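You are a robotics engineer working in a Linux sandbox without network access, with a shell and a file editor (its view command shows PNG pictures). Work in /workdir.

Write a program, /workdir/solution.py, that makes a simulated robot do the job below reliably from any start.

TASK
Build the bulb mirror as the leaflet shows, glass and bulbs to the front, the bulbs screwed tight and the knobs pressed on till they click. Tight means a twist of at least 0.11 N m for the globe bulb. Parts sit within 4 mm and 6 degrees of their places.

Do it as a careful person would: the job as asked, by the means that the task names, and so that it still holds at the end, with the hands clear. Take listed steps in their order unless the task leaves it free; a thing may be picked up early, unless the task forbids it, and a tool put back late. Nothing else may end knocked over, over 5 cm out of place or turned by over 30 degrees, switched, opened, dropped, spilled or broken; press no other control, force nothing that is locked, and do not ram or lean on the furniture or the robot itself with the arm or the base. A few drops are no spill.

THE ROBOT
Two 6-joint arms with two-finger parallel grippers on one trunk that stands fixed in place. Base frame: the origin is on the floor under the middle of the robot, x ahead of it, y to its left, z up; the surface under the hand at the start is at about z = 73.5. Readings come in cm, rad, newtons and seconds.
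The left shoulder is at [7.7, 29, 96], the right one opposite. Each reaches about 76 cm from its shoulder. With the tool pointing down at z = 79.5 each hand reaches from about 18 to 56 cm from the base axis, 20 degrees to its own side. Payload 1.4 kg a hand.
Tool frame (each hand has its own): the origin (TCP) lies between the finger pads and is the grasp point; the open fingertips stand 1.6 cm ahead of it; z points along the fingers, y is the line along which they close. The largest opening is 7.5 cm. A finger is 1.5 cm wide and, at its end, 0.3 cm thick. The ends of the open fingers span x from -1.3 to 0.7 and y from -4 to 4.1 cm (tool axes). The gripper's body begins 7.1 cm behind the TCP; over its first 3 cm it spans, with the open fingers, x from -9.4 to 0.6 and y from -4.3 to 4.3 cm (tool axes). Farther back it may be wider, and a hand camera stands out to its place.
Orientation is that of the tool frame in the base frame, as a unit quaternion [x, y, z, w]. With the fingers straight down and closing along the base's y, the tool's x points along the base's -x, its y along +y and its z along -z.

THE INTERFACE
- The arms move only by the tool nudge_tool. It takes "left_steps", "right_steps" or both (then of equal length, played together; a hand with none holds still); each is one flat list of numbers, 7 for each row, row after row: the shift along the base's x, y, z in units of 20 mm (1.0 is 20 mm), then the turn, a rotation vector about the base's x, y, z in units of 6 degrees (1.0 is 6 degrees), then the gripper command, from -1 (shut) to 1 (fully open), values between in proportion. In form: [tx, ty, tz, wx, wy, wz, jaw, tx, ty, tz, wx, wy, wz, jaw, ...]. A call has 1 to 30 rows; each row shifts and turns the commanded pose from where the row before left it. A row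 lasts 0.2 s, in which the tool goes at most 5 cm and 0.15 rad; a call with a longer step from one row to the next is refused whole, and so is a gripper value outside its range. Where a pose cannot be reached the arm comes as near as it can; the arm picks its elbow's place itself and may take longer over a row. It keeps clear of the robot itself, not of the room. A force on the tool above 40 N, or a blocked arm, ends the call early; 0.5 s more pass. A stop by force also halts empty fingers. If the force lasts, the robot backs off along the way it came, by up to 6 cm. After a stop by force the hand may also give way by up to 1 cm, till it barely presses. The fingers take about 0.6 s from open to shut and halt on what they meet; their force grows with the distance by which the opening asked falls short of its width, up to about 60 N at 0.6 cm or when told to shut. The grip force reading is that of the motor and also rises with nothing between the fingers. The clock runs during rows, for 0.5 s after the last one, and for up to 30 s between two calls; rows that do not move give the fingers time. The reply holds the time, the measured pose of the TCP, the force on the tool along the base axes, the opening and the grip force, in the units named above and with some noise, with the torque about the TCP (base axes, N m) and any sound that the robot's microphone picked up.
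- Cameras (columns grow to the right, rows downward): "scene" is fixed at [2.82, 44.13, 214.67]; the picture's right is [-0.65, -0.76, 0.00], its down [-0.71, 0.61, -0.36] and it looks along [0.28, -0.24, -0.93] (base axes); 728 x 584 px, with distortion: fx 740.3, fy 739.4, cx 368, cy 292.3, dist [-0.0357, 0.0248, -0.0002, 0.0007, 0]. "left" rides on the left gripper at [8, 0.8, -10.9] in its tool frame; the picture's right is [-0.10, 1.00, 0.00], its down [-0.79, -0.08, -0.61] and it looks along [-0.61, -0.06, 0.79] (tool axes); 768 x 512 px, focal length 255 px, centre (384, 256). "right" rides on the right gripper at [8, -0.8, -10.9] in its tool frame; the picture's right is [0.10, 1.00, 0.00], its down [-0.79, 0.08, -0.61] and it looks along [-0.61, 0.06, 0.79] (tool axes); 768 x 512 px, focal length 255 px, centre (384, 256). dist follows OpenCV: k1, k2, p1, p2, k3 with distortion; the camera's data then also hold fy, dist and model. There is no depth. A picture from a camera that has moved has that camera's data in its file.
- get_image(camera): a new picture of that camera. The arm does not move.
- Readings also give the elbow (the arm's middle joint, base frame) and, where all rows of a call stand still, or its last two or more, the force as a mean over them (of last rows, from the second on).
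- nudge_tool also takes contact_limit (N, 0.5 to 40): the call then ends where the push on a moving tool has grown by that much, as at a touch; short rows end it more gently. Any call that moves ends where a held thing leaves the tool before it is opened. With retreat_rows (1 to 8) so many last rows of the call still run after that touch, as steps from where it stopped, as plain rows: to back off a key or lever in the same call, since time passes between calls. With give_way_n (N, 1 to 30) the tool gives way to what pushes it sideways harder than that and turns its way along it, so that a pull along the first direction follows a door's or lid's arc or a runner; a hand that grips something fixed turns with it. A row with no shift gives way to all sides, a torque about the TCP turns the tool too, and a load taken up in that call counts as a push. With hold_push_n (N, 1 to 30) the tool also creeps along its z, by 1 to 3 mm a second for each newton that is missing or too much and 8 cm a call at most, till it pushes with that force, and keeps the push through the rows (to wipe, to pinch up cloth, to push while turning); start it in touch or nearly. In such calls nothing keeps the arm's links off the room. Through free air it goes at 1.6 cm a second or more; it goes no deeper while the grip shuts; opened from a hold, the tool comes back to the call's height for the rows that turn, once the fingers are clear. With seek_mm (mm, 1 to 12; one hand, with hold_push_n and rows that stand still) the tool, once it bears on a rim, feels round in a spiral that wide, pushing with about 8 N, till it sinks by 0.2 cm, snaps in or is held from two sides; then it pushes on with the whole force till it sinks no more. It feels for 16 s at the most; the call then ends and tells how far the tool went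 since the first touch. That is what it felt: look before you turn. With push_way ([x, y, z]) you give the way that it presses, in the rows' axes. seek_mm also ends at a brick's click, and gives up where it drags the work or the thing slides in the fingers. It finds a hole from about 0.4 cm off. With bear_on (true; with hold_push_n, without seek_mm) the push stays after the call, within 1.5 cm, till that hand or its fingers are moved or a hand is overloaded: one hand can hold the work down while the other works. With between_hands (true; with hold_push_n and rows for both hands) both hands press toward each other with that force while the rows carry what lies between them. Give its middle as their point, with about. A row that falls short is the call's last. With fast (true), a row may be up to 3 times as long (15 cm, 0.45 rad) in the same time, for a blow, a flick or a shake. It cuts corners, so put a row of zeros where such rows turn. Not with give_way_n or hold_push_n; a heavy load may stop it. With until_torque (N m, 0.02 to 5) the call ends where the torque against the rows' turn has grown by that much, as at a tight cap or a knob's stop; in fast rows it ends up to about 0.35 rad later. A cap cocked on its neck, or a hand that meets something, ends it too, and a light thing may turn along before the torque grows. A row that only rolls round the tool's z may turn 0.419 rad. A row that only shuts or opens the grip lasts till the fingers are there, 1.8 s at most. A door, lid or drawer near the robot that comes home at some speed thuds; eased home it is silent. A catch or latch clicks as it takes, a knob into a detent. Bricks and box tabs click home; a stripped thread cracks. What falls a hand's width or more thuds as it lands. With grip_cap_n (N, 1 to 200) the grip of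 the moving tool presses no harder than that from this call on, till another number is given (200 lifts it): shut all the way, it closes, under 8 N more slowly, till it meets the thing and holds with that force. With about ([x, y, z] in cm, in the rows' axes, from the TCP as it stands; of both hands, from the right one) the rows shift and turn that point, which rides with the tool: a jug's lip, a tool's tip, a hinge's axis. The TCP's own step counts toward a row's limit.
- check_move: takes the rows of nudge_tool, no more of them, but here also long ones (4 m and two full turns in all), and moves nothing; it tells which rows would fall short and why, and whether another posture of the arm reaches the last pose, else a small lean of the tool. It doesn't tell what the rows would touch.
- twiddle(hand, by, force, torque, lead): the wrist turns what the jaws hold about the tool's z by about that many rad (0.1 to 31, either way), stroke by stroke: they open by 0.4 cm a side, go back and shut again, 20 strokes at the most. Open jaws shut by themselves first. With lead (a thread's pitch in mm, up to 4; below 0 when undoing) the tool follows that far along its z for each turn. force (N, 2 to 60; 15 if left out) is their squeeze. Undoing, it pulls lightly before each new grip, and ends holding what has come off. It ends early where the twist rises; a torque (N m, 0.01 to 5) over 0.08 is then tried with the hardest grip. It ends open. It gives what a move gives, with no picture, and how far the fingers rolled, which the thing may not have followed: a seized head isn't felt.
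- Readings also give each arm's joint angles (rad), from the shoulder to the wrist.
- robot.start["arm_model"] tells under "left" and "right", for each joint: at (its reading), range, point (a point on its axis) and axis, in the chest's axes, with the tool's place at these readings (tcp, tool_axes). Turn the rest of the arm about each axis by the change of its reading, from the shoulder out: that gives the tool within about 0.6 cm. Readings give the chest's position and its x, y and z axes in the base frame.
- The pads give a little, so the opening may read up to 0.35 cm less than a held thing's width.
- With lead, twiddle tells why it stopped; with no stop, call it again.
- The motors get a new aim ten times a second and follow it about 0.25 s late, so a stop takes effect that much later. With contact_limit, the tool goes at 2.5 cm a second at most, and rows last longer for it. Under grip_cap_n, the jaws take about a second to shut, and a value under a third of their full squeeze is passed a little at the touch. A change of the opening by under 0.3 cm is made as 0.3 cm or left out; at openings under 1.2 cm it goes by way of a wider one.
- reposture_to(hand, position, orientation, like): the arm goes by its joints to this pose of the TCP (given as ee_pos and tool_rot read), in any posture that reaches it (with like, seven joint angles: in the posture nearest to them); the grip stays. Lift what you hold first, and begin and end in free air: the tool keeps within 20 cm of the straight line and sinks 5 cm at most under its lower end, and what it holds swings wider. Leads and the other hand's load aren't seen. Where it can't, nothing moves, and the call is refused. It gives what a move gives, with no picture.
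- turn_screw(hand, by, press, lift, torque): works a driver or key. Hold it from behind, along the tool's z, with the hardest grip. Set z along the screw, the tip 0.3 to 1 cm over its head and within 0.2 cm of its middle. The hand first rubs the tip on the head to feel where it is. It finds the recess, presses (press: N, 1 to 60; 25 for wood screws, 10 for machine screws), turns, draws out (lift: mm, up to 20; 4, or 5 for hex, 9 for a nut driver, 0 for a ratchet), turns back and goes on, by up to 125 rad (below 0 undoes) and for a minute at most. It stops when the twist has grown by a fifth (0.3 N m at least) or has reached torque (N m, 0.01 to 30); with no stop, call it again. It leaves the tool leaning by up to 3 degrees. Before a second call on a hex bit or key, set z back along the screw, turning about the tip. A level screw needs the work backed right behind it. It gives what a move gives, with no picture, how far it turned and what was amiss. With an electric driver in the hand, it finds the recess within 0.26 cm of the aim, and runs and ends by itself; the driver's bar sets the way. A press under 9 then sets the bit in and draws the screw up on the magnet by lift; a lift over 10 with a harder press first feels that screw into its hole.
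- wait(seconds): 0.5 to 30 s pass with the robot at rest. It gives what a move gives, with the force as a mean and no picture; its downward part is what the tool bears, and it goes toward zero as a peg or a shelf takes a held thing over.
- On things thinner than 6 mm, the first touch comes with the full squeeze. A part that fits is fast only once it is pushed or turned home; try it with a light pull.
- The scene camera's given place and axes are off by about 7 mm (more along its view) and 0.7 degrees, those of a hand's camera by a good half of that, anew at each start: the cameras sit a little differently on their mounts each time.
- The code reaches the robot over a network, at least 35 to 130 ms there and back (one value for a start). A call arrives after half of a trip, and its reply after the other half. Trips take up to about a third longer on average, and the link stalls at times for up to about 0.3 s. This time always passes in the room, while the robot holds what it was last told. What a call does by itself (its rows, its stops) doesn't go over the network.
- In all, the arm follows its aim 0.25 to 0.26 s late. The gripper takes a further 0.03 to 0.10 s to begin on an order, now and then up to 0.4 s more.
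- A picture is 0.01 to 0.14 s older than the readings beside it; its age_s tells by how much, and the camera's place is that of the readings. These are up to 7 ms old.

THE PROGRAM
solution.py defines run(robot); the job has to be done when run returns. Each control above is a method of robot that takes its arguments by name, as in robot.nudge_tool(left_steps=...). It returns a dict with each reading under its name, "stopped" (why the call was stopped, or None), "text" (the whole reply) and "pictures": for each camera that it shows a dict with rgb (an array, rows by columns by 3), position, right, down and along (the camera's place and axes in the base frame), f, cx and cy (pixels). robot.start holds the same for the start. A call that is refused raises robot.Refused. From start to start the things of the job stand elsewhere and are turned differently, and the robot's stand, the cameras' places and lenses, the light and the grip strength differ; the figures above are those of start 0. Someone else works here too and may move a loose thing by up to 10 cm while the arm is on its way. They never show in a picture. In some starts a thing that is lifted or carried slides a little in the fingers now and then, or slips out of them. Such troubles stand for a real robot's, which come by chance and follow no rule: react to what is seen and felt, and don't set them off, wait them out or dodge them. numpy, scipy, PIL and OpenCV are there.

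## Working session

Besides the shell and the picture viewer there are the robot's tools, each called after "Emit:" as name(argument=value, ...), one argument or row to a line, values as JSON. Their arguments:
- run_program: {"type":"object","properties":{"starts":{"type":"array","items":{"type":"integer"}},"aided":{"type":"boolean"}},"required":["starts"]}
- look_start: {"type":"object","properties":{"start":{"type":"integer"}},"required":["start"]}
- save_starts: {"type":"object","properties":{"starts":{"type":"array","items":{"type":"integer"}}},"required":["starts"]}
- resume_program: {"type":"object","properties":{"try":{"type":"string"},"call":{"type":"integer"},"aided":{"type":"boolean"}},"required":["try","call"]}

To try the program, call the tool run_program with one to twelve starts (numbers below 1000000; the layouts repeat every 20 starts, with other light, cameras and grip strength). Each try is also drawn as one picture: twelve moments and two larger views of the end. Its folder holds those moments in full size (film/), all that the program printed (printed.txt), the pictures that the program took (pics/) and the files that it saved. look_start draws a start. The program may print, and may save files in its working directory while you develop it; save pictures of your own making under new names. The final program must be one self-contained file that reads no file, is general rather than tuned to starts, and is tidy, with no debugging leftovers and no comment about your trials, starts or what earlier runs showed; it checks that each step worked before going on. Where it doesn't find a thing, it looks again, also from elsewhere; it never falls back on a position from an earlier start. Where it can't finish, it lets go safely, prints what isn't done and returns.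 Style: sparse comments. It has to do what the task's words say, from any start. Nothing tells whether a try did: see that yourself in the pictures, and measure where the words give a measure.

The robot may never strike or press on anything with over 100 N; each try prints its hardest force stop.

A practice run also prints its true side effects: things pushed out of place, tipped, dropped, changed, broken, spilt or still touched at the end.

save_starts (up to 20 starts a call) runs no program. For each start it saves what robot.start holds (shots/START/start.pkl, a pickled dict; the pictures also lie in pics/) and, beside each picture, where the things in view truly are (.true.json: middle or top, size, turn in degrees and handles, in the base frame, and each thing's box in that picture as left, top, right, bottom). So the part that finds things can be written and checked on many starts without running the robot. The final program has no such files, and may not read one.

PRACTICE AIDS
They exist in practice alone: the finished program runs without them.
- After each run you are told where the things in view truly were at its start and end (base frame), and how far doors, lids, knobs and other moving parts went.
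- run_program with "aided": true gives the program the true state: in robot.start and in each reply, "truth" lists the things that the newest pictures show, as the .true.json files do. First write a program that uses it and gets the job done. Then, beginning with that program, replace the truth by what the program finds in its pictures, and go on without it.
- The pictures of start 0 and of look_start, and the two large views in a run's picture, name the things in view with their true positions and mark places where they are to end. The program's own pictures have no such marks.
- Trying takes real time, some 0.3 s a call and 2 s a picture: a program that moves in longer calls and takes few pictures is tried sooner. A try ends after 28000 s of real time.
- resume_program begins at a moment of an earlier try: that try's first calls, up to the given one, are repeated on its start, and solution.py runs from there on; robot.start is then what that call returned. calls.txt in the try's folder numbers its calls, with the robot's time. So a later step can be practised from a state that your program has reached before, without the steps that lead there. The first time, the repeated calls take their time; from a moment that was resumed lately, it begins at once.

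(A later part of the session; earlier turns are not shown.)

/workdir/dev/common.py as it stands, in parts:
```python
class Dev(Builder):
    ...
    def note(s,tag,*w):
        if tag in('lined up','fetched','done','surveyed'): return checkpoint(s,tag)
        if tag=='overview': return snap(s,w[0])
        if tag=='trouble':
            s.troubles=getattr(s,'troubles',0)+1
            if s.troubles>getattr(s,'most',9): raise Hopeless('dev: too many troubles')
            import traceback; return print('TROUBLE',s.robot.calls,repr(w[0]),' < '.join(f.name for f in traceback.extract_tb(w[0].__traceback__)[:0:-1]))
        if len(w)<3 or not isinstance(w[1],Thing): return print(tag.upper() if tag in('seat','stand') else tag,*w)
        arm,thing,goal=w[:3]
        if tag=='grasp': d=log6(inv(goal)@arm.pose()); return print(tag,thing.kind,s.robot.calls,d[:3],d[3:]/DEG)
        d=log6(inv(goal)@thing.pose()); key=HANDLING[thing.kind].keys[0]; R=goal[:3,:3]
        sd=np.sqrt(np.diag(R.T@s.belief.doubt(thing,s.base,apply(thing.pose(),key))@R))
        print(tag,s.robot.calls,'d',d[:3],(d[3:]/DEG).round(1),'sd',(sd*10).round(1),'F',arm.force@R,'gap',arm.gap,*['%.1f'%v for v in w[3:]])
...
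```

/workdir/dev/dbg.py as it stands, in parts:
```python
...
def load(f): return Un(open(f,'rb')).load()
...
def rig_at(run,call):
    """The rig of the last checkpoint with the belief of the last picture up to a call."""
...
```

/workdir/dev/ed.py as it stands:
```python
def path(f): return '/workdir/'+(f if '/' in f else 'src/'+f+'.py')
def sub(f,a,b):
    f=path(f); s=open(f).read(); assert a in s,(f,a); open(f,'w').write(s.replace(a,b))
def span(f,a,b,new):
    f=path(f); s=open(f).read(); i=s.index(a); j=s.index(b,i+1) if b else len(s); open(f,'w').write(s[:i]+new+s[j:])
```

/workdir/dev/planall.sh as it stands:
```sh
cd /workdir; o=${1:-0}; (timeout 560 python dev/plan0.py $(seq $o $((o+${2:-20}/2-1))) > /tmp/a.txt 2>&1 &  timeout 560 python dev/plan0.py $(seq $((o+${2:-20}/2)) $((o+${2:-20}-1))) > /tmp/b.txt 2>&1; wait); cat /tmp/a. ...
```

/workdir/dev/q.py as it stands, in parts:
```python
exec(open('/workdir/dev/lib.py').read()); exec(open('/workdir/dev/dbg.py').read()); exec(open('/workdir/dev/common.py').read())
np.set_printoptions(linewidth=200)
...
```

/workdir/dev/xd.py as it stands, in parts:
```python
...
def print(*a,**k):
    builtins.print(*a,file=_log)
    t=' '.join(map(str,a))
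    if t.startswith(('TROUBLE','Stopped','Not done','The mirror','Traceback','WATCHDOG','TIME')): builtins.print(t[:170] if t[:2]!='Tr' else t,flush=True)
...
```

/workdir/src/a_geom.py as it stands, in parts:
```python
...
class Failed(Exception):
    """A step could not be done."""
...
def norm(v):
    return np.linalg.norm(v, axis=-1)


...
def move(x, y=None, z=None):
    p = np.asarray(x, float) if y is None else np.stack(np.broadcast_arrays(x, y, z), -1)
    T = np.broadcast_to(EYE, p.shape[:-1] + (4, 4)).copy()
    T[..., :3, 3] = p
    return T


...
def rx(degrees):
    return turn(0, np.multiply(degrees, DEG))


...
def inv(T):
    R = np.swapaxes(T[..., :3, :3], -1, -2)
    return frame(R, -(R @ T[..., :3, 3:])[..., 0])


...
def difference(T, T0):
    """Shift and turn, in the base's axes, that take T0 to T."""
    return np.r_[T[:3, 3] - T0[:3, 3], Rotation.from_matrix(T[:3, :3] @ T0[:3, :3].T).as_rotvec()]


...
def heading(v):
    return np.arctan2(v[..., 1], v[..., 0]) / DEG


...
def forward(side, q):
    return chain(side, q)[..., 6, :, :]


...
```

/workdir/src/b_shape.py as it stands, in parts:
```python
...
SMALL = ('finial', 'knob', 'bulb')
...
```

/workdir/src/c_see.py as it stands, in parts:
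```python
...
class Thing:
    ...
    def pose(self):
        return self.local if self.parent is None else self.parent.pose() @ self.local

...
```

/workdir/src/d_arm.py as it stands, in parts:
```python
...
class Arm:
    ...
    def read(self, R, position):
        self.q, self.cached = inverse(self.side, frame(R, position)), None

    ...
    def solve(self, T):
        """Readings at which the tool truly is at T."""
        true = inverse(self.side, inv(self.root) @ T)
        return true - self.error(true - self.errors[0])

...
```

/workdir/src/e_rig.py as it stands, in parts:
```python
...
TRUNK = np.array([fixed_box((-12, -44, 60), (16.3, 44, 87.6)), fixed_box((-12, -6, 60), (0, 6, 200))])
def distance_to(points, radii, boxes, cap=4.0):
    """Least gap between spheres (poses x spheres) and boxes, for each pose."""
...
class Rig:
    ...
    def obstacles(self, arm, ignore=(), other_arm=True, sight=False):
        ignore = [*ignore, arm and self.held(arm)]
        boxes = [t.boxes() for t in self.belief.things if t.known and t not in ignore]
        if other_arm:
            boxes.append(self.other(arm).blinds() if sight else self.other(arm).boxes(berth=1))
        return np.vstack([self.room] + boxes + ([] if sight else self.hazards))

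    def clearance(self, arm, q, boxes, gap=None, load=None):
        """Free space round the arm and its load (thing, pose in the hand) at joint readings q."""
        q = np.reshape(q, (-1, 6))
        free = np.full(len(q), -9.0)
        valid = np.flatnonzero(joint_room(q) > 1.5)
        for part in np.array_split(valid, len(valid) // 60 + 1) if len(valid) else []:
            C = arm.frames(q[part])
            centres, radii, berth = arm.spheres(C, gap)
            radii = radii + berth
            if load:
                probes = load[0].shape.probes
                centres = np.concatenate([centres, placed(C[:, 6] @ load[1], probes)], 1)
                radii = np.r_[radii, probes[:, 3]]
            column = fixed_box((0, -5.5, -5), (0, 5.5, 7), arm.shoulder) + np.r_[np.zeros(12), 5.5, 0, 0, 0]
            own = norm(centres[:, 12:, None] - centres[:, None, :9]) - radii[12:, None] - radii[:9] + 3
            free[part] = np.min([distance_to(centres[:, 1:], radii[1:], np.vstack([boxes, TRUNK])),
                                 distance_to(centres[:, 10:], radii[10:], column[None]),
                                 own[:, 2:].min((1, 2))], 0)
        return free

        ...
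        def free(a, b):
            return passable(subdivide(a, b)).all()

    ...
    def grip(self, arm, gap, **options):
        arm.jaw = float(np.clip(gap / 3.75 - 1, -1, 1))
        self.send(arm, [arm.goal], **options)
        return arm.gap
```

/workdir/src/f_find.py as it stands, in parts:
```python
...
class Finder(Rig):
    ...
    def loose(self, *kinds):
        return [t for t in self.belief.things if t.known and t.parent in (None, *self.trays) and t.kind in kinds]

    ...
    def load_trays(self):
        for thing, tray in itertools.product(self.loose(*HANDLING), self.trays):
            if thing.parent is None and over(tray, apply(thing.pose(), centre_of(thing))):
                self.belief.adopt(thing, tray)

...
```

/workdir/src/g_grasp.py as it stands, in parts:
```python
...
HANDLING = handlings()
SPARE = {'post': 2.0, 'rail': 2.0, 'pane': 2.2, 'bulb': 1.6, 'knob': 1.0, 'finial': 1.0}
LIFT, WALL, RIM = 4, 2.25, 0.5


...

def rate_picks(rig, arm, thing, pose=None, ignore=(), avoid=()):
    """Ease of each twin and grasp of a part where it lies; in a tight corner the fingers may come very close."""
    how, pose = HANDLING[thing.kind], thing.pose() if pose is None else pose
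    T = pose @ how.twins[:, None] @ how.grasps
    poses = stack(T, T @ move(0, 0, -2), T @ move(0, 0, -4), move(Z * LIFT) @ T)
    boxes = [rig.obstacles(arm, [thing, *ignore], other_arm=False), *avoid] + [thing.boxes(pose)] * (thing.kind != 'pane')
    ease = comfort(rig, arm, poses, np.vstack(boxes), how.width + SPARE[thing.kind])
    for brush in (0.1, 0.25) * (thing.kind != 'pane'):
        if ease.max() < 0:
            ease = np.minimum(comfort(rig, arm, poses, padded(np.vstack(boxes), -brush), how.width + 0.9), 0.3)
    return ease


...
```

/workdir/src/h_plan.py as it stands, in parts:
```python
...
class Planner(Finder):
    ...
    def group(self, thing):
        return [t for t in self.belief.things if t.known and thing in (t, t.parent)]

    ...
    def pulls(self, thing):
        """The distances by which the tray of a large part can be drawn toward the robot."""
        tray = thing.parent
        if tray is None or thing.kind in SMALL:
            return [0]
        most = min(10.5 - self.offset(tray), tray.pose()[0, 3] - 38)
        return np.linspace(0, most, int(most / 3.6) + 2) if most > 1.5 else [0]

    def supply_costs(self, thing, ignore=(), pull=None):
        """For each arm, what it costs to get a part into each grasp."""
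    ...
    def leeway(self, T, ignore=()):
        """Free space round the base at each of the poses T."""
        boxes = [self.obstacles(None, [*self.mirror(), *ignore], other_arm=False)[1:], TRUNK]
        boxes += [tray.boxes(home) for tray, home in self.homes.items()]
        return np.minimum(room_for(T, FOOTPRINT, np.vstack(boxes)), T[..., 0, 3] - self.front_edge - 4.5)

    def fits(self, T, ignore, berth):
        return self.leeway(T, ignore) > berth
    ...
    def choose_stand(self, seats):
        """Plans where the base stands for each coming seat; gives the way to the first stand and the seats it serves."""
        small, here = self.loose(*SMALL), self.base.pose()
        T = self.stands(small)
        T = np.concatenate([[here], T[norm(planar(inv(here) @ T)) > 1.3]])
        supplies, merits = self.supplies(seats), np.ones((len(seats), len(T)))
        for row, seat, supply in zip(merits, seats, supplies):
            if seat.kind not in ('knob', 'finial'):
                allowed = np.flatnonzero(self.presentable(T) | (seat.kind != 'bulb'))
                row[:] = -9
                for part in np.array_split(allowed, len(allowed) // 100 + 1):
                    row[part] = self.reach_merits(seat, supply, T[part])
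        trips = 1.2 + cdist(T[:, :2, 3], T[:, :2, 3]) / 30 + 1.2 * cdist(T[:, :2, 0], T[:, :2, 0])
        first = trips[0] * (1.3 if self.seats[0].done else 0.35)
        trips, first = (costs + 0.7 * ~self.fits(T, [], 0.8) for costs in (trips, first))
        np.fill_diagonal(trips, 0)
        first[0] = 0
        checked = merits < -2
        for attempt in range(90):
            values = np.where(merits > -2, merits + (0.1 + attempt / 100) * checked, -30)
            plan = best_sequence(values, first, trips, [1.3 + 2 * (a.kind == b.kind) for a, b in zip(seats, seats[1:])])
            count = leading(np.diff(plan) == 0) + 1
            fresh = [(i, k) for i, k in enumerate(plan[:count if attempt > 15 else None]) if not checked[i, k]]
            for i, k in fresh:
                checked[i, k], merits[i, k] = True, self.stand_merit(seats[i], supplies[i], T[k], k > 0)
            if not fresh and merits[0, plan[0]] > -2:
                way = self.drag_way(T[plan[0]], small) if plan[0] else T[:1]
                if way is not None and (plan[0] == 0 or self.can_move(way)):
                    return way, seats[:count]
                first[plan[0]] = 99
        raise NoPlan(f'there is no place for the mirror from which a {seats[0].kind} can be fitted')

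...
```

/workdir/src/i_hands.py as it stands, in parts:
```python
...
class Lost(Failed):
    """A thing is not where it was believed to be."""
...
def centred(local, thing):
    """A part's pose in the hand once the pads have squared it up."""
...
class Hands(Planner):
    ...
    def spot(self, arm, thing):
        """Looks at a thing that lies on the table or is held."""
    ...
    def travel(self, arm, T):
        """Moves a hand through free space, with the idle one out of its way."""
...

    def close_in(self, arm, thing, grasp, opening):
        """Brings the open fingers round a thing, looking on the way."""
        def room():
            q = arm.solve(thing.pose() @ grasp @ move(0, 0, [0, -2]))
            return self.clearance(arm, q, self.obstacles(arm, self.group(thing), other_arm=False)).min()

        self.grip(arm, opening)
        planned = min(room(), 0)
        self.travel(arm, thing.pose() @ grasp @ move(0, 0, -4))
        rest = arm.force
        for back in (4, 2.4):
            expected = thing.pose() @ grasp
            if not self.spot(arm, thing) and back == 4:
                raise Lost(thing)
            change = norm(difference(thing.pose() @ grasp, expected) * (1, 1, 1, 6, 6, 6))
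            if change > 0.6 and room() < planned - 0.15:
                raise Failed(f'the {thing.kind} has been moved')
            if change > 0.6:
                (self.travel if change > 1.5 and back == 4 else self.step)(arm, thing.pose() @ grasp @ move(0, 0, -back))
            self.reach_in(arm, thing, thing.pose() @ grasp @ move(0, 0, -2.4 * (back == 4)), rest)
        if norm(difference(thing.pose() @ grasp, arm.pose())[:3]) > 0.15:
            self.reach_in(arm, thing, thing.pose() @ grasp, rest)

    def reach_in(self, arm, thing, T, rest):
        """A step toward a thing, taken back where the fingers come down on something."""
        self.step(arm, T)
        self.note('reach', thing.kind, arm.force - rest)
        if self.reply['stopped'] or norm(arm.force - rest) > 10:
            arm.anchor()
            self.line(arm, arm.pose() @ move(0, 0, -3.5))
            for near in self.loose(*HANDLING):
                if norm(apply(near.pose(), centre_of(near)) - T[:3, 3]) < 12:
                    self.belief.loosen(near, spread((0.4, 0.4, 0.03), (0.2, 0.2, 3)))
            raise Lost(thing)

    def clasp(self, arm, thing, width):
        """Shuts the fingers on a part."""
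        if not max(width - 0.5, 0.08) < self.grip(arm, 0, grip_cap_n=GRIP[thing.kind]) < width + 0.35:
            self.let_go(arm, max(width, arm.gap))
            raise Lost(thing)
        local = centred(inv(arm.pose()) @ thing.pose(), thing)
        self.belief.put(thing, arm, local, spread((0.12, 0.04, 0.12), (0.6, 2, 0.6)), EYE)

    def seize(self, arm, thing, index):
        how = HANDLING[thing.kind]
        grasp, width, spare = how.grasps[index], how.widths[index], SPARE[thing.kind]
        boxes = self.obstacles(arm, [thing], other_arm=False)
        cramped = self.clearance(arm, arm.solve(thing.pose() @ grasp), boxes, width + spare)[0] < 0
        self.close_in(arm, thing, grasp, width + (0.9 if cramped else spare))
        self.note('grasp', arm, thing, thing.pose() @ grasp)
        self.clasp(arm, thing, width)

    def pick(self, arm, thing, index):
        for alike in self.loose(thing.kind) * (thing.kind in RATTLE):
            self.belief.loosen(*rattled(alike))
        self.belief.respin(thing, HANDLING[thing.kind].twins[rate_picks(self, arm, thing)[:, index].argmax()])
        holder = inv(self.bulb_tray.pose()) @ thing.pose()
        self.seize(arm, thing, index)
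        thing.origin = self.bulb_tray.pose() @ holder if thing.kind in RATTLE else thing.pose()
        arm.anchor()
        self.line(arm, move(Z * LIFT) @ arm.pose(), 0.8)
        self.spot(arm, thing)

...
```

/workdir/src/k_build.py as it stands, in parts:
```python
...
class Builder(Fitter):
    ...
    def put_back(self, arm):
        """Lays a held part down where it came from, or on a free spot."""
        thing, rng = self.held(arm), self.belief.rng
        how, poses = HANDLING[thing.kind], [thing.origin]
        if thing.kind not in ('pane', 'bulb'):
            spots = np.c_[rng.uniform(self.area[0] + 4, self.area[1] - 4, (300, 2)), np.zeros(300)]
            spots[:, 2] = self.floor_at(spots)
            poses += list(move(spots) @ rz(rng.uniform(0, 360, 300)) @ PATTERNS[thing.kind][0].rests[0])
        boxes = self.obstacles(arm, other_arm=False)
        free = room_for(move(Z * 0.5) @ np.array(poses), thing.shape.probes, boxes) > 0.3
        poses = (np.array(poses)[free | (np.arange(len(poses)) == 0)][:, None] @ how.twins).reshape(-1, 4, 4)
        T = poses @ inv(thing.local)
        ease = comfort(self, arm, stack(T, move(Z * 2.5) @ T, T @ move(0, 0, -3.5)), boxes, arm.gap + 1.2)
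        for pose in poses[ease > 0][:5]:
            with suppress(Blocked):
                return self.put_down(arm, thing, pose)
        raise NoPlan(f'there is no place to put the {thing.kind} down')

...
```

```bash
cd /workdir; cat > dev/t.py <<'E'
exec(open('/workdir/dev/ed.py').read())
sub('e_rig',"""            free[part] = np.min([distance_to(centres[:, 1:], radii[1:], np.vstack([boxes, TRUNK])),
""","""            as_read = centres + (forward(arm.side, q[part]) - C[:, 6])[:, None, :3, 3]
            free[part] = np.min([distance_to(centres[:, 1:], radii[1:], boxes),
                                 distance_to(as_read[:, 1:], radii[1:], TRUNK),
""")
sub('g_grasp',"LIFT, WALL, RIM = 4, 2.25, 0.5\n","LIFT, WALL, RIM, LEAN = 4, 2.25, 0.5, rx(4)\n")
sub('g_grasp','''def rate_picks(rig''','''def in_slot(thing):
    return thing.kind == 'pane' and isinstance(thing.parent, Thing) and thing.parent.kind == 'bulb tray'


def pick_pose(thing):
    """Where a thing is gripped; wide fingers sweep the pane toward the robot, within the play of its slot."""
    return thing.parent.pose() @ move(thing.local[:3, 3]) @ LEAN if in_slot(thing) else thing.pose()


def spare_for(thing):
    return 6.0 if in_slot(thing) else SPARE[thing.kind]


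def rate_picks(rig''')
sub('g_grasp',"HANDLING[thing.kind], thing.pose() if pose is None else pose","HANDLING[thing.kind], pick_pose(thing) if pose is None else pose")
sub('g_grasp',"how.width + SPARE[thing.kind])","how.width + spare_for(thing))")
span('i_hands',"    def close_in(","    def reach_in(",'''    def close_in(self, arm, thing, grasp, opening):
        """Brings the open fingers round a thing, looking on the way."""
        def aim(back=0.0):
            return pick_pose(thing) @ grasp @ move(0, 0, np.negative(back))

        def room():
            boxes = self.obstacles(arm, self.group(thing), other_arm=False)
            return self.clearance(arm, arm.solve(aim([0, 2])), boxes).min()

        self.grip(arm, opening)
        planned = min(room(), 0)
        self.travel(arm, aim(4))
        rest = arm.force
        for back in (4, 2.4):
            expected = aim()
            if not self.spot(arm, thing) and back == 4:
                raise Lost(thing)
            change = norm(difference(aim(), expected) * (1, 1, 1, 6, 6, 6))
            if change > 0.6 and room() < planned - 0.15:
                raise Failed(f'the {thing.kind} has been moved')
            if change > 0.6:
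                (self.travel if change > 1.5 and back == 4 else self.step)(arm, aim(back))
            self.reach_in(arm, thing, aim(2.4 * (back == 4)), rest)
        if norm(difference(aim(), arm.pose())[:3]) > 0.15:
            self.reach_in(arm, thing, aim(), rest)

''')
sub('i_hands',"local = centred(inv(arm.pose()) @ thing.pose(), thing)","local = centred(inv(arm.pose()) @ pick_pose(thing), thing)")
sub('i_hands',"how.widths[index], SPARE[thing.kind]","how.widths[index], spare_for(thing)")
sub('i_hands',"arm.solve(thing.pose() @ grasp), boxes, width + spare)[0] < 0","arm.solve(pick_pose(thing) @ grasp), boxes, width + spare)[0] < 0")
sub('i_hands',"(0.9 if cramped else spare))","(0.9 if cramped and not in_slot(thing) else spare))")
sub('i_hands',"self.note('grasp', arm, thing, thing.pose() @ grasp)","self.note('grasp', arm, thing, pick_pose(thing) @ grasp)")
sub('i_hands',"holder = inv(self.bulb_tray.pose()) @ thing.pose()\n","holder = move(thing.local[:3, 3]) if in_slot(thing) else inv(self.bulb_tray.pose()) @ thing.pose()\n")
sub('k_build',"how, poses = HANDLING[thing.kind], [thing.origin]","how, poses = HANDLING[thing.kind], [thing.origin @ LEAN if thing.kind == 'pane' else thing.origin]")
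sub('dev/common.py',"getattr(s,'most',9)","getattr(s,'most',40)")
E
python dev/t.py; grep -n "def load_trays" -A14 src/f_find.py; grep -n "def put" -A22 src/c_see.py; cat dev/lib.py dev/lay.py | head -50; sh dev/planall.sh 0 20; cut -c1-330 /tmp/c.txt
```

```text
144:    def load_trays(self):
145-        for thing, tray in itertools.product(self.loose(*HANDLING), self.trays):
146-            if thing.parent is None and over(tray, apply(thing.pose(), centre_of(thing))):
147-                self.belief.adopt(thing, tray)
148-
149-    def suppose(self, view, thing, pose, centre):
150-        """Takes a thing to lie where the picture suggests; its place is tied to the camera's errors."""
151-        belief, rough = self.belief, 1 + 3 * thing.fallen
152-        belief.put(thing, None, pose, spread((8, 8, 0.06 * rough), (0.3 * rough, 0.3 * rough, 15)), move(centre))
153-        sight = unit(centre - view.arm.camera()[:3, 3])
154-        A = np.vstack([np.c_[np.eye(3) - np.outer(sight, sight), np.zeros((3, 3))] / 0.3, np.r_[0, 0, 0, sight] / 0.035])
155-        A = A @ adjoint(move(-centre) @ pose) / np.sqrt(rough)
156-        belief.update(belief.relative(thing, view.arm), A.T @ A, np.zeros(6))
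157-
158-    def candidates(self, view, thing, low, high):
203:    def put(self, thing, parent, local, sigma, about=None):
204-        """Forgets where the thing was; sigma is in the axes of about, a frame of the parent."""
205-        thing.parent, thing.local, thing.known = parent, local, True
206-        self.P[thing.slot] = self.P[:, thing.slot] = 0
207-        self.loosen(thing, sigma, about)
208-
209-    def loosen(self, thing, sigma, about=None):
210-        A = adjoint(inv(thing.local) @ (move(thing.local[:3, 3]) if about is None else about)) * sigma
211-        self.P[thing.slot, thing.slot] += A @ A.T
212-
213-    def loosen_together(self, things, sigma, about):
214-        """Allows for things with one parent having moved as one."""
215-        A = np.zeros((len(self.P), 6))
216-        for thing in things:
217-            A[thing.slot] = adjoint(inv(thing.local) @ about) * sigma
218-        self.P += A @ A.T
219-
220-    def soften(self, share):
221-        """Takes back some certainty about the arms and about what lies on the table."""
222-        for arm in self.arms:
223-            self.P[arm.slot, arm.slot] += np.diag((share * arm.sigma) ** 2)
224-        for thing in self.things:
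225-            if thing.known and thing.parent is None:
import pickle,json,glob,sys,time
for _f in sorted(glob.glob('/workdir/src/[a-x]_*.py')): exec(compile(open(_f).read(),_f,'exec'))
np.set_printoptions(precision=2,suppress=True,linewidth=200)
exec(open('/workdir/dev/aid.py').read())
class Fake:
    def __init__(s,i): s.start=pickle.load(open(f'/workdir/shots/{i}/start.pkl','rb'))
def room_of(x0): return np.array([TABLE_BOX,fixed_box((0,-100,0),(30,100,30),move(x0+20.5,0,TABLE)@ry(30)),fixed_box((x0+28,-100,105),(150,100,140))])
def layout(i,cls=None):
    rig=(cls or Planner)(Fake(i)); T={}
    for f in sorted(glob.glob(f'/workdir/shots/{i}/pics/*.true.json')):
        for t in json.load(open(f))['things']: T[(t['name'],tuple(t['centre']))]=t
    b=rig.belief; P={}
    for t in T.values():
        k,M=from_truth(t)
        if k in SHAPES and 'tray' not in k: th=rig.base if k=='base' else b.add(k); b.put(th,None,M,np.zeros(6)); P.setdefault(k,[]).append(th)
    th=rig.bulb_tray; b.put(th,None,P['pane'][0].pose()@inv(PANE_SLOT),np.zeros(6)); P['bulb tray']=[th]
    for t in P['pane']+P['bulb']: b.put(t,th,inv(th.pose())@t.pose(),np.zeros(6))
    r=P['rail'][0].pose(); M=move(r[0,3],r[1,3],TABLE)@rz(heading(r[:3,0])-90)@move(7.6,-2.2,0)
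    th=rig.frame_tray; b.put(th,None,M,np.zeros(6)); P['frame tray']=[th]
    x0=P['bulb tray'][0].pose()[0,3]; rig.room=room_of(x0); rig.front_edge=x0-17
    rig.middle=(P['bulb tray'][0].pose()[1,3]+M[1,3])/2
    return rig,P
20
0 17s OK (46,19|-81) STAND(47,16|30)x3 dl37/41 dl5/5 trayl12/12 poL poL hand paL STAND(51,18|30)x11 pl6(50,18|30) raL trayl11/11 fiL fiL knL knL buR120 buR135 buR150 buR150 buR150 buR150
1 17s OK (35,12|114) STAND(44,11|20)x3 relay dl36/36 poL poL hand paL STAND(44,11|20)x5 raL fiL fiL knL knR STAND(48,9|0)x6 pl8(47,12|8) pl5(48,9|3) buR90 buR105 buR150 buL105 buR150 buR150
2 11s OK (42,6|82) STAND(43,4|-50)x3 dl49/49 poL poL paR STAND(51,6|-10)x11 pr12(49,8|-31) pr11(52,7|-11) raL fiR fiL knL knL buL120 buR90 buR120 buR120 buR150 buR150
3 23s OK (34,1|-32) STAND(41,3|30)x2 relay dl24/24 poL poL STAND(33,-1|0)x1 pl18(32,-0|2) paR STAND(49,1|0)x11 pr24(48,2|-1) raL fiR fiL knL relay knR buR105 buR105 buR150 buR105 buR150 buR150
4 11s OK (35,15|-94) STAND(41,4|-40)x3 dl21/21 poL poL paR STAND(49,4|0)x11 pr6(42,7|-32) pr19(48,5|-4) raL fiL fiL knL knL buR90 buR90 buR150 buR120 buR150 buR150
5 10s OK (38,-2|-4) STAND(37,-3|-10)x3 dl4/4 poL poL paR STAND(49,-1|0)x11 pl18(50,-2|2) raL fiR fiL knL knR buR120 buR105 buR150 buR120 buR150 buR135
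6 13s OK (53,-3|-79) STAND(41,-4|-40)x3 dr18/18 trayl13/13 poL poL trayr19/19 paR trayr18/18 STAND(51,-4|-10)x11 pr5(44,-2|-43) pr18(52,-5|-7) raL trayl13/13 fiR fiL knR knR buR120 buR90 buR150 buR90 buR150 buR120
7 13s OK (52,9|-94) STAND(46,14|30)x3 dl43/46 dl5/5 trayl13/13 poL poL trayr13/13 hand paL trayr13/13 STAND(52,14|30)x11 pl3(46,12|27) pl9(51,14|26) raL trayl13/13 fiL fiL knL knL buR120 buR135 buR150 buR90 buR150 buR150
8 12s OK (50,1|-3) STAND(49,-2|-60)x6 dr22/22 trayl13/13 poL poL trayr19/19 paR trayr19/19 raL trayl14/14 fiL fiL STAND(50,-2|-61)x2 knL knR STAND(61,2|10)x6 pr21(57,3|-27) pr19(62,2|8) buR105 buR135 buR150 buR135 buR150 buR150
9 11s OK (46,12|14) STAND(48,15|30)x3 dl7/7 trayl6/6 poL poL hand paL STAND(48,15|29)x11 raL fiL fiL knL knL buR105 buR135 buR150 buR120 buR150 buR150
10 16s OK (36,-3|-114) STAND(40,-0|-50)x3 dr24/24 poL poL paR STAND(48,2|0)x11 pr7(37,3|-42) pr25(48,1|2) raL fiR fiL knL relay knR buR120 buR90 buR135 buR90 buR150 buR120
11 11s OK (35,8|-134) STAND(40,6|-30)x3 dl39/39 poL poL paR STAND(48,8|-0)x11 pl5(42,9|-32) pr18(48,8|1) raL fiL fiL knL knL buR90 buR105 buR150 buR120 buR150 buR150
12 17s OK (42,5|-116) STAND(43,4|-50)x3 dl25/25 poL poL paR STAND(49,8|10)x11 pr12(37,7|-44) pl9(41,12|-38) pr25(49,7|9) raL fiL fiL knL relay knR buR120 buR105 buR150 buR120 buR150 buR150
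13 22s OK (42,-4|120) STAND(39,-7|-50)x3 dl55/63 dr9/9 poL poL paR STAND(49,-1|-10)x11 pr11(35,-1|-47) pr26(43,-4|-4) pl9(49,-3|-6) pr4(49,-1|-12) raL fiR fiL knL relay knR buR90 buR90 buR150 buR120 buR150 buR150
14 12s OK (36,-4|3) STAND(36,-5|-10)x3 dl6/6 STAND(36,-3|-10)x3 dl5/5 poL poL paR STAND(46,-3|-10)x11 pl14(46,-4|-6) raL fiR fiL knL knR buR105 buR90 buR120 buR90 buR150 buR120
15 11s OK (45,4|142) STAND(44,1|-40)x3 dl61/65 dr5/5 poL poL trayr14/14 paR trayr13/13 STAND(52,1|-10)x11 pr3(45,3|-38) pr17(53,0|-4) raL fiR fiL knR knL buR105 buR105 buR150 buR120 buR150 buR150
16 13s OK (35,2|-19) STAND(40,0|-30)x3 dl8/8 poL poL paR STAND(48,2|-0)x11 pl6(43,3|-25) pr15(47,2|-4) raL fiR fiL knL relay knR buR105 buR90 buR135 buR105 buR150 buR150
17 14s OK (36,-1|68) STAND(38,-0|-10)x3 dl30/30 poL poL paR STAND(48,2|0)x11 pl15(47,1|-0) raL fiR fiL knL relay knR buR105 buR90 buR135 buR90 buR150 buR135
18 13s OK (56,18|-14) STAND(43,17|30)x3 relay dl20/20 trayl19/19 poL poL trayr13/13 hand paL trayr13/13 STAND(51,17|30)x11 pl12(50,19|25) pl4(51,17|30) raL trayl18/18 fiL fiL knL knL buR120 buR120 buR150 buR150 buR150 buR150
19 10s OK (35,12|72) STAND(44,11|20)x14 dl20/20 poL poL hand paL raL fiL fiL knR knL buR105 buR120 buR120 buL150 buR150 buR150
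```

```bash
cd /workdir; for r in 106 108; do grep -n "SEAT\|STAND\|TROUBLE\|checkpoint done\|drag\|shove" runs/030_start$r/log.txt | cut -c1-150 | head -30; done
```

```text
35:STAND [58.56 -2.96] 3.508354649267438e-15 14
36:drag right 22 30
49:drag right 7 10
60:STAND [58.66 -3.32] -9.51924075014797 4
61:SEAT 0 post left
90:checkpoint done 117 t 212.0
91:SEAT 1 post left
92:drag left 7 7
128:checkpoint done 164 t 280.6
129:TROUBLE 164 NoPlan('there is no place for the mirror from which a pane can be fitted') choose_stand < relocate < fill < <lambda>
130:TROUBLE 165 NoPlan('there is no place for the mirror from which a pane can be fitted') choose_stand < relocate < fill < <lambda>
131:TROUBLE 165 NoPlan('there is no place for the mirror from which a pane can be fitted') choose_stand < relocate < fill < <lambda>
132:TROUBLE 165 NoPlan('there is no place for the mirror from which a pane can be fitted') choose_stand < relocate < fill < <lambda>
133:TROUBLE 165 NoPlan('there is no place for the mirror from which a pane can be fitted') choose_stand < relocate < fill < <lambda>
134:TROUBLE 165 NoPlan('there is no place for the mirror from which a pane can be fitted') choose_stand < relocate < fill < <lambda>
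135:TROUBLE 165 NoPlan('there is no place for the mirror from which a pane can be fitted') choose_stand < relocate < fill < <lambda>
136:drag left 8 8
32:STAND [38.86 -0.46] -40.00000000000001 3
33:drag left 16 16
46:drag right 11 11
57:SEAT 0 post left
58:drag left 18 18
96:checkpoint done 128 t 232.1
97:SEAT 1 post left
125:checkpoint done 163 t 294.0
126:SEAT 2 pane right
127:drag right 19 19
141:TROUBLE 186 Failed('the pane has been moved') close_in < seize < pick < fetch < fill < <lambda>
142:TROUBLE 188 NoPlan('there is no place for the mirror from which a pane can be fitted') choose_stand < relocate < fill < <lambda>
143:TROUBLE 188 NoPlan('there is no place for the mirror from which a pane can be fitted') choose_stand < relocate < fill < <lambda>
144:TROUBLE 188 NoPlan('there is no place for the mirror from which a pane can be fitted') choose_stand < relocate < fill < <lambda>
145:TROUBLE 188 NoPlan('there is no place for the mirror from which a pane can be fitted') choose_stand < relocate < fill < <lambda>
146:TROUBLE 188 NoPlan('there is no place for the mirror from which a pane can be fitted') choose_stand < relocate < fill < <lambda>
147:TROUBLE 188 NoPlan('there is no place for the mirror from which a pane can be fitted') choose_stand < relocate < fill < <lambda>
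148:drag right 19 19
150:TROUBLE 191 Failed('the bulb tray has been moved') close_in < drag < move_tray < <lambda>
151:drag right 22 22
163:drag left 18 18
```

```bash
cd /workdir; cat src/a_geom.py | head -60; cat src/d_arm.py | sed -n 1,116p
```

```text
"""Builds the bulb mirror with two arms, guided by the hand cameras. Lengths are in cm."""
import itertools
from contextlib import suppress

import cv2
import numpy as np
from scipy.spatial.distance import cdist
from scipy.spatial.transform import Rotation

DEG = np.pi / 180
X, Y, Z = np.eye(3)
EYE = np.eye(4)
TABLE = 73.5


class Failed(Exception):
    """A step could not be done."""


class Blocked(Failed):
    """An arm cannot get somewhere."""


class NoPlan(Failed):
    """No grasp or place serves."""


class Bumped(Failed):
    """An arm has met something unforeseen."""


class Missing(Failed):
    """A part cannot be found anywhere."""


class Hopeless(Exception):
    """It isn't safe or possible to go on."""


# ---------------------------------------------------------------- poses

def norm(v):
    return np.linalg.norm(v, axis=-1)


def unit(v):
    v = np.asarray(v, float)
    return v / np.maximum(norm(v), 1e-12)[..., None]


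def move(x, y=None, z=None):
    p = np.asarray(x, float) if y is None else np.stack(np.broadcast_arrays(x, y, z), -1)
    T = np.broadcast_to(EYE, p.shape[:-1] + (4, 4)).copy()
    T[..., :3, 3] = p
    return T


def turn(axis, angle):
    c, s = np.cos(angle), np.sin(angle)
    i, j = (axis + 1) % 3, (axis + 2) % 3


# ---------------------------------------------------------------- arms

PLAY = np.array([[0.04, 0.18, 0.11, 0.6, 0.52, 0.5], [0, 0.006, 0.004, 0.02, 0, 0]]) * DEG
SLACK = np.array([0.06, 0.06, 0.08, 0.15, 0.15, 0.18]) * DEG
STIFFNESS = np.array([310, 280, 220, 16, 12, 10]) * 100
SAG = np.array([0, 0.012, 0.035, 0.02, 0, 0]) * DEG


class Arm:
    """Readings and the estimated true geometry of one arm."""

    def __init__(self, belief, name):
        self.name, self.side, self.belief = name, 1 if name == 'left' else -1, belief
        self.errors = np.array([np.zeros(6), np.zeros(6), SAG, np.zeros(6)])
        self.root, self.mount = EYE, nominal_mount(self.side)
        self.shoulder = move(6, 30 * self.side, 90)
        self.q = self.goal = self.aim = self.play = self.force = self.torque = self.cached = None
        self.way, self.lead, self.gap, self.jaw = np.zeros(6), np.zeros(6), 7.5, 1.0
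        self.sigma = np.r_[np.array([1, 1.5, 2, 3, 2.2, 2.2]) * DEG, SLACK, SAG * 0.8, np.full(6, 0.08 * DEG),
                           spread((0.9, 0.6, 0.5), 0.45), spread(0.27, 0.25)]
        belief.enrol(self, self.sigma)
        belief.arms.append(self)

    def read(self, R, position):
        self.q, self.cached = inverse(self.side, frame(R, position)), None

    def anchor(self):
        """Takes the arm to be resting where it was told to, so that the next rows cancel its lag."""
        self.play = PLAY[0] + PLAY[1] * levers(chain(self.side, self.q))
        if self.goal is not None:
            self.lead = self.lead + self.goal - self.q
        self.goal, self.aim = self.q, self.q + self.play * self.way

    def brace(self):
        """From here on, what the arm falls short by is taken to be a push on something."""
        self.anchor()
        self.lead = np.zeros(6)

    def error(self, q):
        offset, slack, sag, backlash = self.errors
        return offset + slack + sag * levers(chain(self.side, q)) + backlash * self.way

    def frames(self, q=None):
        if q is not None:
            return self.root @ chain(self.side, q + self.error(q))
        if self.cached is None:
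            self.cached = self.frames(self.q)
        return self.cached

    def pose(self, q=None):
        return self.frames(q)[..., 6, :, :]

    def camera(self):
        return self.pose() @ self.mount

    def solve(self, T):
        """Readings at which the tool truly is at T."""
        true = inverse(self.side, inv(self.root) @ T)
        return true - self.error(true - self.errors[0])

    def flex(self, force, point):
        """Joint offsets with which the soft arm exerts a force at a point of the hand."""
        J = joint_twists(self.side, self.frames())
        return force @ (J[:3] + np.cross(J[3:].T, apply(self.pose(), point)).T) / STIFFNESS

    def strain(self):
        """Joint offsets that take away the force and torque on the tool."""
        return self.flex(self.force, (0, 0, 0)) + 100 * self.torque @ joint_twists(self.side, self.frames())[3:] / STIFFNESS

    def jacobian(self, size):
        J = joint_twists(self.side, self.frames())
        H = np.zeros((6, size))
        H[:, self.slot][:, :30] = np.hstack([J, J, J * levers(chain(self.side, self.q)), J * self.way,
                                            adjoint(self.root @ self.shoulder)])
        return H

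    def camera_jacobian(self, size):
        H = self.jacobian(size)
        H[:, self.slot][:, 30:] = adjoint(self.camera())
        return H

    def correct(self, d):
        self.errors = self.errors + d[:24].reshape(4, 6)
        self.root = self.root @ self.shoulder @ exp6(d[24:30]) @ inv(self.shoulder)
        self.mount, self.cached = self.mount @ exp6(d[30:]), None

    def age(self, travel):
        """What the model doesn't explain changes as the arm travels."""
        keep, P = np.exp(-(travel + 0.3 * DEG) / (25 * DEG)), self.belief.P
        slack = slice(self.slot.start + 6, self.slot.start + 12)
        self.errors[1] *= keep
        P[slack] *= keep
        P[:, slack] *= keep
        P[slack, slack] += np.diag((1 - keep ** 2) * SLACK ** 2)
        self.cached = None

    def spheres(self, C, gap=None):
        table = arm_spheres(self.gap if gap is None else gap)
        T = C[..., table[:, 0].astype(int), :, :]
        return (T[..., :3, :3] @ table[:, 1:4, None])[..., 0] + T[..., :3, 3], table[:, 4], table[:, 5]

    def blinds(self):
        """The arm as something that hides things; each finger is a few thin plates."""
        plates = [move(-0.3, 0, -1), move(-2.15, 0, -1.5) @ ry(34), move(-2.4, 0, -4.4)]
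        halves = [(1.0, 0.25, 2.6), (1.0, 0.3, 3.0), (3.1, 0.6, 2.0)]
        fingers = [fixed_box(-np.array(half), half, self.pose() @ move(0, sign * (self.gap / 2 + half[1]), 0) @ plate)
                   for plate, half in zip(plates, halves) for sign in (-1, 1)]
        return np.vstack([self.boxes(), fingers])

    def boxes(self, q=None, berth=0):
        """The arm as an obstacle; the robot itself wants a wide berth between the arms' links."""
        centres, radii, _ = self.spheres(self.frames(q))
        radii = radii + berth * np.array([0, 3.4, 3.4, 2.2, 1.5, 0, 0.5])[arm_spheres(0)[:, 0].astype(int)] * (radii > 1.5)
        return np.c_[np.tile(np.eye(3).ravel(), (len(radii), 1)), centres, 0 * centres, radii]
```

```bash
cd /workdir; cat > dev/t.py <<'E'
exec(open('/workdir/dev/lib.py').read()); exec(open('/workdir/dev/dbg.py').read()); exec(open('/workdir/dev/common.py').read())
import glob
for run,call in (('030_start106',164),('030_start108',188),('030_start108',163),('030_start106',32),('030_start101',425)):
    if not glob.glob(f'/workdir/runs/{run}/c{call:04d}.pkl'):
        s=rig_at(run,call) if call>100 else load(sorted(glob.glob(f'/workdir/runs/{run}/c0*.pkl'))[0])[0]
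    else: s,n=load(f'/workdir/runs/{run}/c{call:04d}.pkl')
    s.note=lambda *a:None
    s.load_trays()
    seat=next(x for x in s.seats if not x.done)
    th=s.loose(seat.kind)[0]
    print(run,call,seat.kind,th.pose()[:3,3],'base',s.base.pose()[:2,3],heading(s.base.pose()[:3,1]).round(),'pulls',s.pulls(th))
    for a in s.belief.arms: print('  ',a.name,'supply min',s.supply_costs(th)[a].min().round(2),'n',(s.supply_costs(th)[a]<5).sum())
    try:
        t0=time.time(); way,served=s.choose_stand([x for x in s.seats if not x.done]); print('  stand',way[-1][:2,3],heading(way[-1][:3,1]).round(),len(served),len(way),round(time.time()-t0))
    except NoPlan as e: print('  ',e)
E
python dev/t.py
```

```text
030_start106 164 pane [ 60.82 -35.84  74.06] base [58.57 -3.26] -10.0 pulls [ 0.   3.5  7.  10.5]
   left supply min 2.91 n 114
   right supply min 0.57 n 237
  stand [ 38.56 -10.96] -60.0 1 44 25
030_start108 188 pane [ 49.71 -29.39  74.13] base [38.43  0.03] -39.0 pulls [0]
   left supply min 2.32 n 126
   right supply min 0.0 n 265
  stand [38.43  0.03] -39.0 1 1 2
030_start108 163 pane [ 60.43 -30.06  74.03] base [38.56 -0.05] -39.0 pulls [ 0.   3.5  7.  10.5]
   left supply min 2.89 n 126
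   right supply min 0.57 n 262
  stand [38.56 -0.05] -39.0 1 1 2
030_start106 32 post [39.52 21.54 75.48] base [51.78 -4.35] -80.0 pulls [ 0.   3.5  7.  10.5]
   left supply min 0.0 n 22
   right supply min 2.35 n 35
  stand [ 38.56 -10.96] -60.0 3 20 2
030_start101 425 knob [ 20.41 -23.14  73.93] base [42.36 13.38] 19.0 pulls [0]
   left supply min 20.0 n 0
   right supply min 0.0 n 30
  stand [42.36 13.38] 19.0 7 1 1
```

```bash
cd /workdir; cat > dev/t.py <<'E'
exec(open('/workdir/dev/ed.py').read())
sub('h_plan',"""        boxes += [tray.boxes(home) for tray, home in self.homes.items()]
""","""        boxes += [tray.boxes(home) for tray, home in self.homes.items()]
        boxes += [part.parent.boxes(part.parent.pose() @ move(0, -max(self.pulls(part)), 0))
                  for part in self.loose('pane', 'rail') if part.parent]
""")
sub('h_plan','"""Free space round the base at each of the poses T."""','"""Free space round the base at each of the poses T, wherever the trays may yet be slid."""')
sub('h_plan',"T[k], k > 0)","T[k], k > 0 or bare)")
sub('h_plan',"small, here = self.loose(*SMALL), self.base.pose()","small, here, bare = self.loose(*SMALL), self.base.pose(), not self.seats[0].done")
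sub('h_plan',"(1.3 if self.seats[0].done else 0.35)","(0.35 if bare else 1.3)")
E
python dev/t.py; grep -n "def loose" -A4 src/f_find.py; (sh dev/planall.sh 0 20 > /tmp/plan.out &) ; grep -l Traceback runs/02[5-9]*/log.txt runs/030*/log.txt; grep -n "TROUBLE" runs/030_start{100,104,111,113,114,115,117,118,119}/log.txt | cut -c1-210; awk '/SEAT 4 finial/,/SEAT 6/' runs/030_start115/log.txt | grep -v "look\|checkpoint" | cut -c1-130 | head -70
```

```text
122:    def loose(self, *kinds):
123-        return [t for t in self.belief.things if t.known and t.parent in (None, *self.trays) and t.kind in kinds]
124-
125-    def floor_at(self, points):
126-        """Height of the table, or of a tray's floor, under points."""
runs/030_start104/log.txt:386:TROUBLE 539 NoPlan('the bulb cannot be fitted as it is held') orient < fit < fill < <lambda>
runs/030_start111/log.txt:201:TROUBLE 242 Lost('the rail has slipped from the fingers') send < follow < trace < line < pick < fetch < fill < <lambda>
runs/030_start113/log.txt:185:TROUBLE 227 Lost('the base is not where it was') shove < slide_base < relocate < fill < <lambda>
runs/030_start114/log.txt:158:TROUBLE 205 Lost('the base is not where it was') shove < slide_base < relocate < fill < <lambda>
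runs/030_start115/log.txt:367:TROUBLE 452 Failed('the finial does not go in') fit < fill < <lambda>
runs/030_start117/log.txt:251:TROUBLE 333 Lost('the base is not where it was') close_in < shove < slide_base < relocate < fill < <lambda>
runs/030_start117/log.txt:531:TROUBLE 706 NoPlan('the bulb cannot be fitted as it is held') orient < fit < fill < <lambda>
SEAT 4 finial left
reach finial [-1.1  1.2 -0.4]
reach finial [-0.8  1.6 -0.4]
reach finial [-0.6  1.1 -1.1]
grasp finial 326 [-0.06  0.09  0.05] [ 0.2  -0.15  0.01]
seen 334 d [0.   0.1  2.46] [ 0.1  0.1 -0.3] sd [0.5 0.4 0.3] F [ 0.07 -1.43 -0.1 ] gap 1.92
near 338 d [-0.   -0.02  1.68] [ 0.  -0.3  0.2] sd [0.5 0.4 0.5] F [1.24 2.71 1.3 ] gap 1.92
press 339 d [-0.06 -0.05  1.14] [ 0.1 -0.2  0.1] sd [0.5 0.5 0.5] F [-0.79  0.62 -0.5 ] gap 1.92 -1.8
press 340 d [0.06 0.11 1.04] [ 0.2 -0.2  0.2] sd [0.5 0.5 0.6] F [-0.9  -1.27 -1.5 ] gap 1.92 -2.8
press 341 d [0.09 0.08 0.96] [ 0.  -0.2  0.1] sd [0.6 0.5 0.6] F [1.29 1.38 0.  ] gap 1.92 -1.3
press 342 d [-0.1  -0.04  0.31] [-0.3  0.1  0.3] sd [0.6 0.6 0.6] F [ 1.12  2.37 -0.3 ] gap 1.92 -1.6
press 343 d [-0.05 -0.08 -0.  ] [-0.  -0.1  0.3] sd [0.6 0.6 0.7] F [1.02 2.76 0.71] gap 1.92 -0.6
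press 344 d [ 0.01  0.1  -0.07] [ 0.5 -0.3  0.3] sd [0.7 0.6 0.7] F [-0.29 -0.08  1.2 ] gap 1.92 -0.1
press 345 d [ 0.11  0.44 -0.04] [ 1.2 -0.5  0.5] sd [0.7 0.6 0.8] F [-0.65 -1.42  1.  ] gap 1.92 -0.3
press 346 d [ 0.13  0.22 -0.08] [ 0.7 -0.4  0.3] sd [0.7 0.6 0.8] F [-0.12 -1.49  1.7 ] gap 1.92 0.4
press 347 d [ 0.11  0.16 -0.14] [ 0.4 -0.3  0.4] sd [0.7 0.6 0.8] F [-1.63 -2.41  3.2 ] gap 1.92 1.9
wriggled 349 d [ 0.21 -0.53 -0.07] [-0.7  0.2 -0.9] sd [0.9 0.8 1. ] F [-0.01  0.41  0.  ] gap 1.92
pressed 351 d [ 0.19 -0.34 -0.07] [-0.9  0.1 -0.7] sd [1.3 1.6 1.8] F [ 0.33  0.3  -0.5 ] gap 1.92
left 354 d [0.03 0.06 0.04] [-0.2  0.  -0. ] sd [0.4 0.4 0.3] F [1.11 1.65 0.99] gap 2.92 0.0
SEAT 5 finial left
reach finial [-2.   2.1  1.8]
reach finial [-1.6  0.2  2.5]
grasp finial 360 [-0.07 -0.06 -0.06] [-0.15 -0.16 -0.16]
seen 368 d [-0.1  -0.1   2.26] [-0.1  0.4 -0.2] sd [0.6 0.6 0.3] F [0.11 3.04 0.89] gap 1.92
near 372 d [0.06 0.03 1.72] [-0.   0.5 -0.6] sd [0.5 0.6 0.4] F [0.19 2.75 0.49] gap 1.92
press 373 d [ 0.17 -0.02  1.27] [ 0.2  0.  -0.1] sd [0.6 0.6 0.5] F [-0.82  3.41  0.79] gap 1.92 0.3
press 374 d [ 0.07 -0.04  0.84] [0.1 0.1 0.1] sd [0.6 0.7 0.5] F [-0.5  -1.59 -0.5 ] gap 1.92 -1.0
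press 375 d [0.01 0.   0.51] [0.2 0.1 0.2] sd [0.6 0.7 0.6] F [-0.18  0.68  0.6 ] gap 1.92 0.1
press 376 d [-0.04  0.09  0.34] [-0.1  0.   0.4] sd [0.7 0.7 0.6] F [ 0.06 -0.6   1.  ] gap 1.92 0.5
press 377 d [-0.05 -0.03 -0.02] [-0.4  0.1  0.3] sd [0.7 0.7 0.6] F [0.2  2.33 0.09] gap 1.92 -0.4
press 378 d [ 0.01  0.26 -0.04] [ 0.8 -0.   0.2] sd [0.7 0.7 0.7] F [-0.24  2.02  3.49] gap 1.92 3.0
wriggled 380 d [0.22 0.95 1.  ] [ 2.9 -0.7 -0.4] sd [0.9 0.9 0.9] F [ 1.04 -0.76 -1.2 ] gap 1.92
pressed 382 d [0.29 1.04 1.08] [ 3.  -0.8 -0.5] sd [1.5 2.  1.8] F [-0.68  0.23 -1.  ] gap 1.92
seen 389 d [-0.04 -0.01  2.5 ] [ 0.3 -0.7  0. ] sd [0.7 0.7 0.3] F [-0.05  0.19  0.1 ] gap 1.92
near 393 d [-0.02  0.03  1.58] [0.1 0.1 0. ] sd [0.6 0.6 0.4] F [ 0.62 -0.76 -0.4 ] gap 1.92
press 394 d [-0.    0.01  1.32] [ 0.   0.1 -0.1] sd [0.6 0.7 0.4] F [-0.39  1.04  1.2 ] gap 1.92 1.6
press 395 d [0.03 0.04 0.99] [-0.   0.4  0. ] sd [0.7 0.7 0.5] F [-0.47  0.6   0.3 ] gap 1.92 0.7
press 396 d [-0.05  0.01  0.46] [0.2 0.4 0.1] sd [0.7 0.7 0.6] F [0.14 2.53 0.7 ] gap 1.92 1.1
press 397 d [-0.1   0.06  0.18] [0.2 0.4 0.1] sd [0.7 0.7 0.6] F [-0.56 -0.98 -1.7 ] gap 1.92 -1.3
press 398 d [ 0.05 -0.01 -0.01] [ 0.1  0.4 -0. ] sd [0.7 0.8 0.6] F [-0.84  1.53  0.5 ] gap 1.92 0.9
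press 399 d [ 0.02  0.18 -0.03] [ 0.7  0.4 -0. ] sd [0.8 0.8 0.6] F [-0.99  0.56  2.2 ] gap 1.92 2.6
wriggled 401 d [0.19 0.35 0.5 ] [ 1.  -1.   0.1] sd [0.9 0.9 0.9] F [ 1.02  0.07 -0.8 ] gap 1.92
pressed 403 d [0.11 0.01 0.54] [ 1.  -0.8  0.3] sd [0.9 0.9 0.4] F [-0.1  -0.03 -0.  ] gap 1.92
seen 411 d [ 0.01 -0.04  2.3 ] [-0.2  1.  -0.2] sd [0.5 0.7 0.4] F [0.36 0.93 0.4 ] gap 1.92
near 415 d [-0.02  0.05  1.58] [ 0.4  0.2 -0.4] sd [0.5 0.6 0.4] F [-0.12  3.08  0.8 ] gap 1.92
press 416 d [-0.09  0.03  1.22] [ 0.2 -0.  -0.4] sd [0.5 0.6 0.5] F [0.06 2.4  0.1 ] gap 1.92 -0.7
press 417 d [-0.09  0.03  0.87] [ 0.2 -0.  -0.4] sd [0.6 0.7 0.5] F [0.02 2.18 0.9 ] gap 1.92 0.1
press 418 d [-0.07  0.01  0.59] [ 0.4 -0.  -0.3] sd [0.6 0.7 0.6] F [-1.42 -0.5  -0.5 ] gap 1.92 -1.3
press 419 d [0.01 0.12 0.32] [ 0.2 -0.  -0.4] sd [0.6 0.7 0.6] F [ 0.11 -2.67 -0.5 ] gap 1.92 -1.3
press 420 d [-0.   -0.05  0.02] [-0.3 -0.  -0.4] sd [0.6 0.7 0.6] F [ 0.11  3.35 -0.1 ] gap 1.92 -0.9
press 421 d [ 0.03  0.06 -0.04] [ 0.5 -0.1 -0.4] sd [0.7 0.8 0.7] F [-0.33 -0.3  -0.2 ] gap 1.92 -1.0
press 422 d [ 0.18  0.55 -0.01] [ 1.9 -0.3 -0.7] sd [0.7 0.8 0.7] F [-1.25 -2.63  2.8 ] gap 1.92 2.0
wriggled 424 d [ 0.2  -0.22  0.73] [ 0.3 -0.5 -0.2] sd [0.9 0.9 0.9] F [ 0.49 -0.28 -0.9 ] gap 1.92
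pressed 426 d [ 0.1  -0.19  0.81] [-0.1  0.  -0.4] sd [0.7 0.9 0.4] F [-0.06  0.61 -0.4 ] gap 1.92
seen 433 d [-0.11  0.02  2.38] [0.1 0.1 0. ] sd [0.6 0.7 0.4] F [-0.54  2.34  0.51] gap 1.92
near 437 d [ 0.25 -0.07  1.31] [-0.2  0.1 -0.5] sd [0.6 0.7 0.5] F [-0.03  2.38  0.41] gap 1.92
near 438 d [0.03 0.19 1.85] [ 0.7 -0.1 -0.4] sd [0.6 0.7 0.5] F [-0.37  0.21 -0.6 ] gap 1.92
near 439 d [-0.02 -0.14  1.41] [ 0.  -0.1 -0.4] sd [0.7 0.7 0.5] F [0.31 3.4  1.61] gap 1.92
near 440 d [-0.05 -0.06  1.54] [ 0.3 -0.1 -0.4] sd [0.7 0.7 0.6] F [ 0.4  -0.72 -0.8 ] gap 1.92
press 441 d [0.   0.1  1.46] [ 0.4 -0.2 -0.5] sd [0.7 0.7 0.6] F [-0.72 -1.54 -0.7 ] gap 1.92 0.1
press 442 d [ 0.08 -0.04  0.84] [ 0.1 -0.2 -0.6] sd [0.7 0.8 0.6] F [-1.12  2.18 -0.4 ] gap 1.92 0.4
press 443 d [-0.02 -0.02  0.65] [-0.2 -0.2 -0.4] sd [0.7 0.8 0.6] F [ 0.16  0.56 -0.7 ] gap 1.92 0.1
press 444 d [ 0.02 -0.03  0.26] [ 0.  -0.2 -0.5] sd [0.7 0.8 0.7] F [-0.74  2.7   0.91] gap 1.92 1.7
press 445 d [-0.02  0.02  0.01] [ 0.5 -0.2 -0.4] sd [0.8 0.8 0.7] F [ 0.31  2.27 -0.99] gap 1.92 -0.2
press 446 d [ 0.07  0.05 -0.02] [ 0.7 -0.2 -0.6] sd [0.8 0.8 0.7] F [-0.94 -1.5   1.6 ] gap 1.92 2.4
wriggled 448 d [0.07 0.18 0.71] [ 0.6 -0.8  0.4] sd [0.9 0.9 0.9] F [-0.34  1.25 -0.2 ] gap 1.94
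pressed 450 d [ 0.03 -0.04  0.74] [-0.  -0.2  0.6] sd [0.8 0.9 0.4] F [-0.5   1.42 -0.4 ] gap 1.94
TROUBLE 452 Failed('the finial does not go in') fit < fill < <lambda>
seen 458 d [0.02 0.16 2.59] [ 0.5  0.8 -0.2] sd [0.6 0.6 0.4] F [-0.75  2.7   0.4 ] gap 1.94
near 462 d [0.04 0.03 1.96] [ 0.3 -0.  -0.5] sd [0.5 0.6 0.4] F [0.05 0.95 0.2 ] gap 1.94
```

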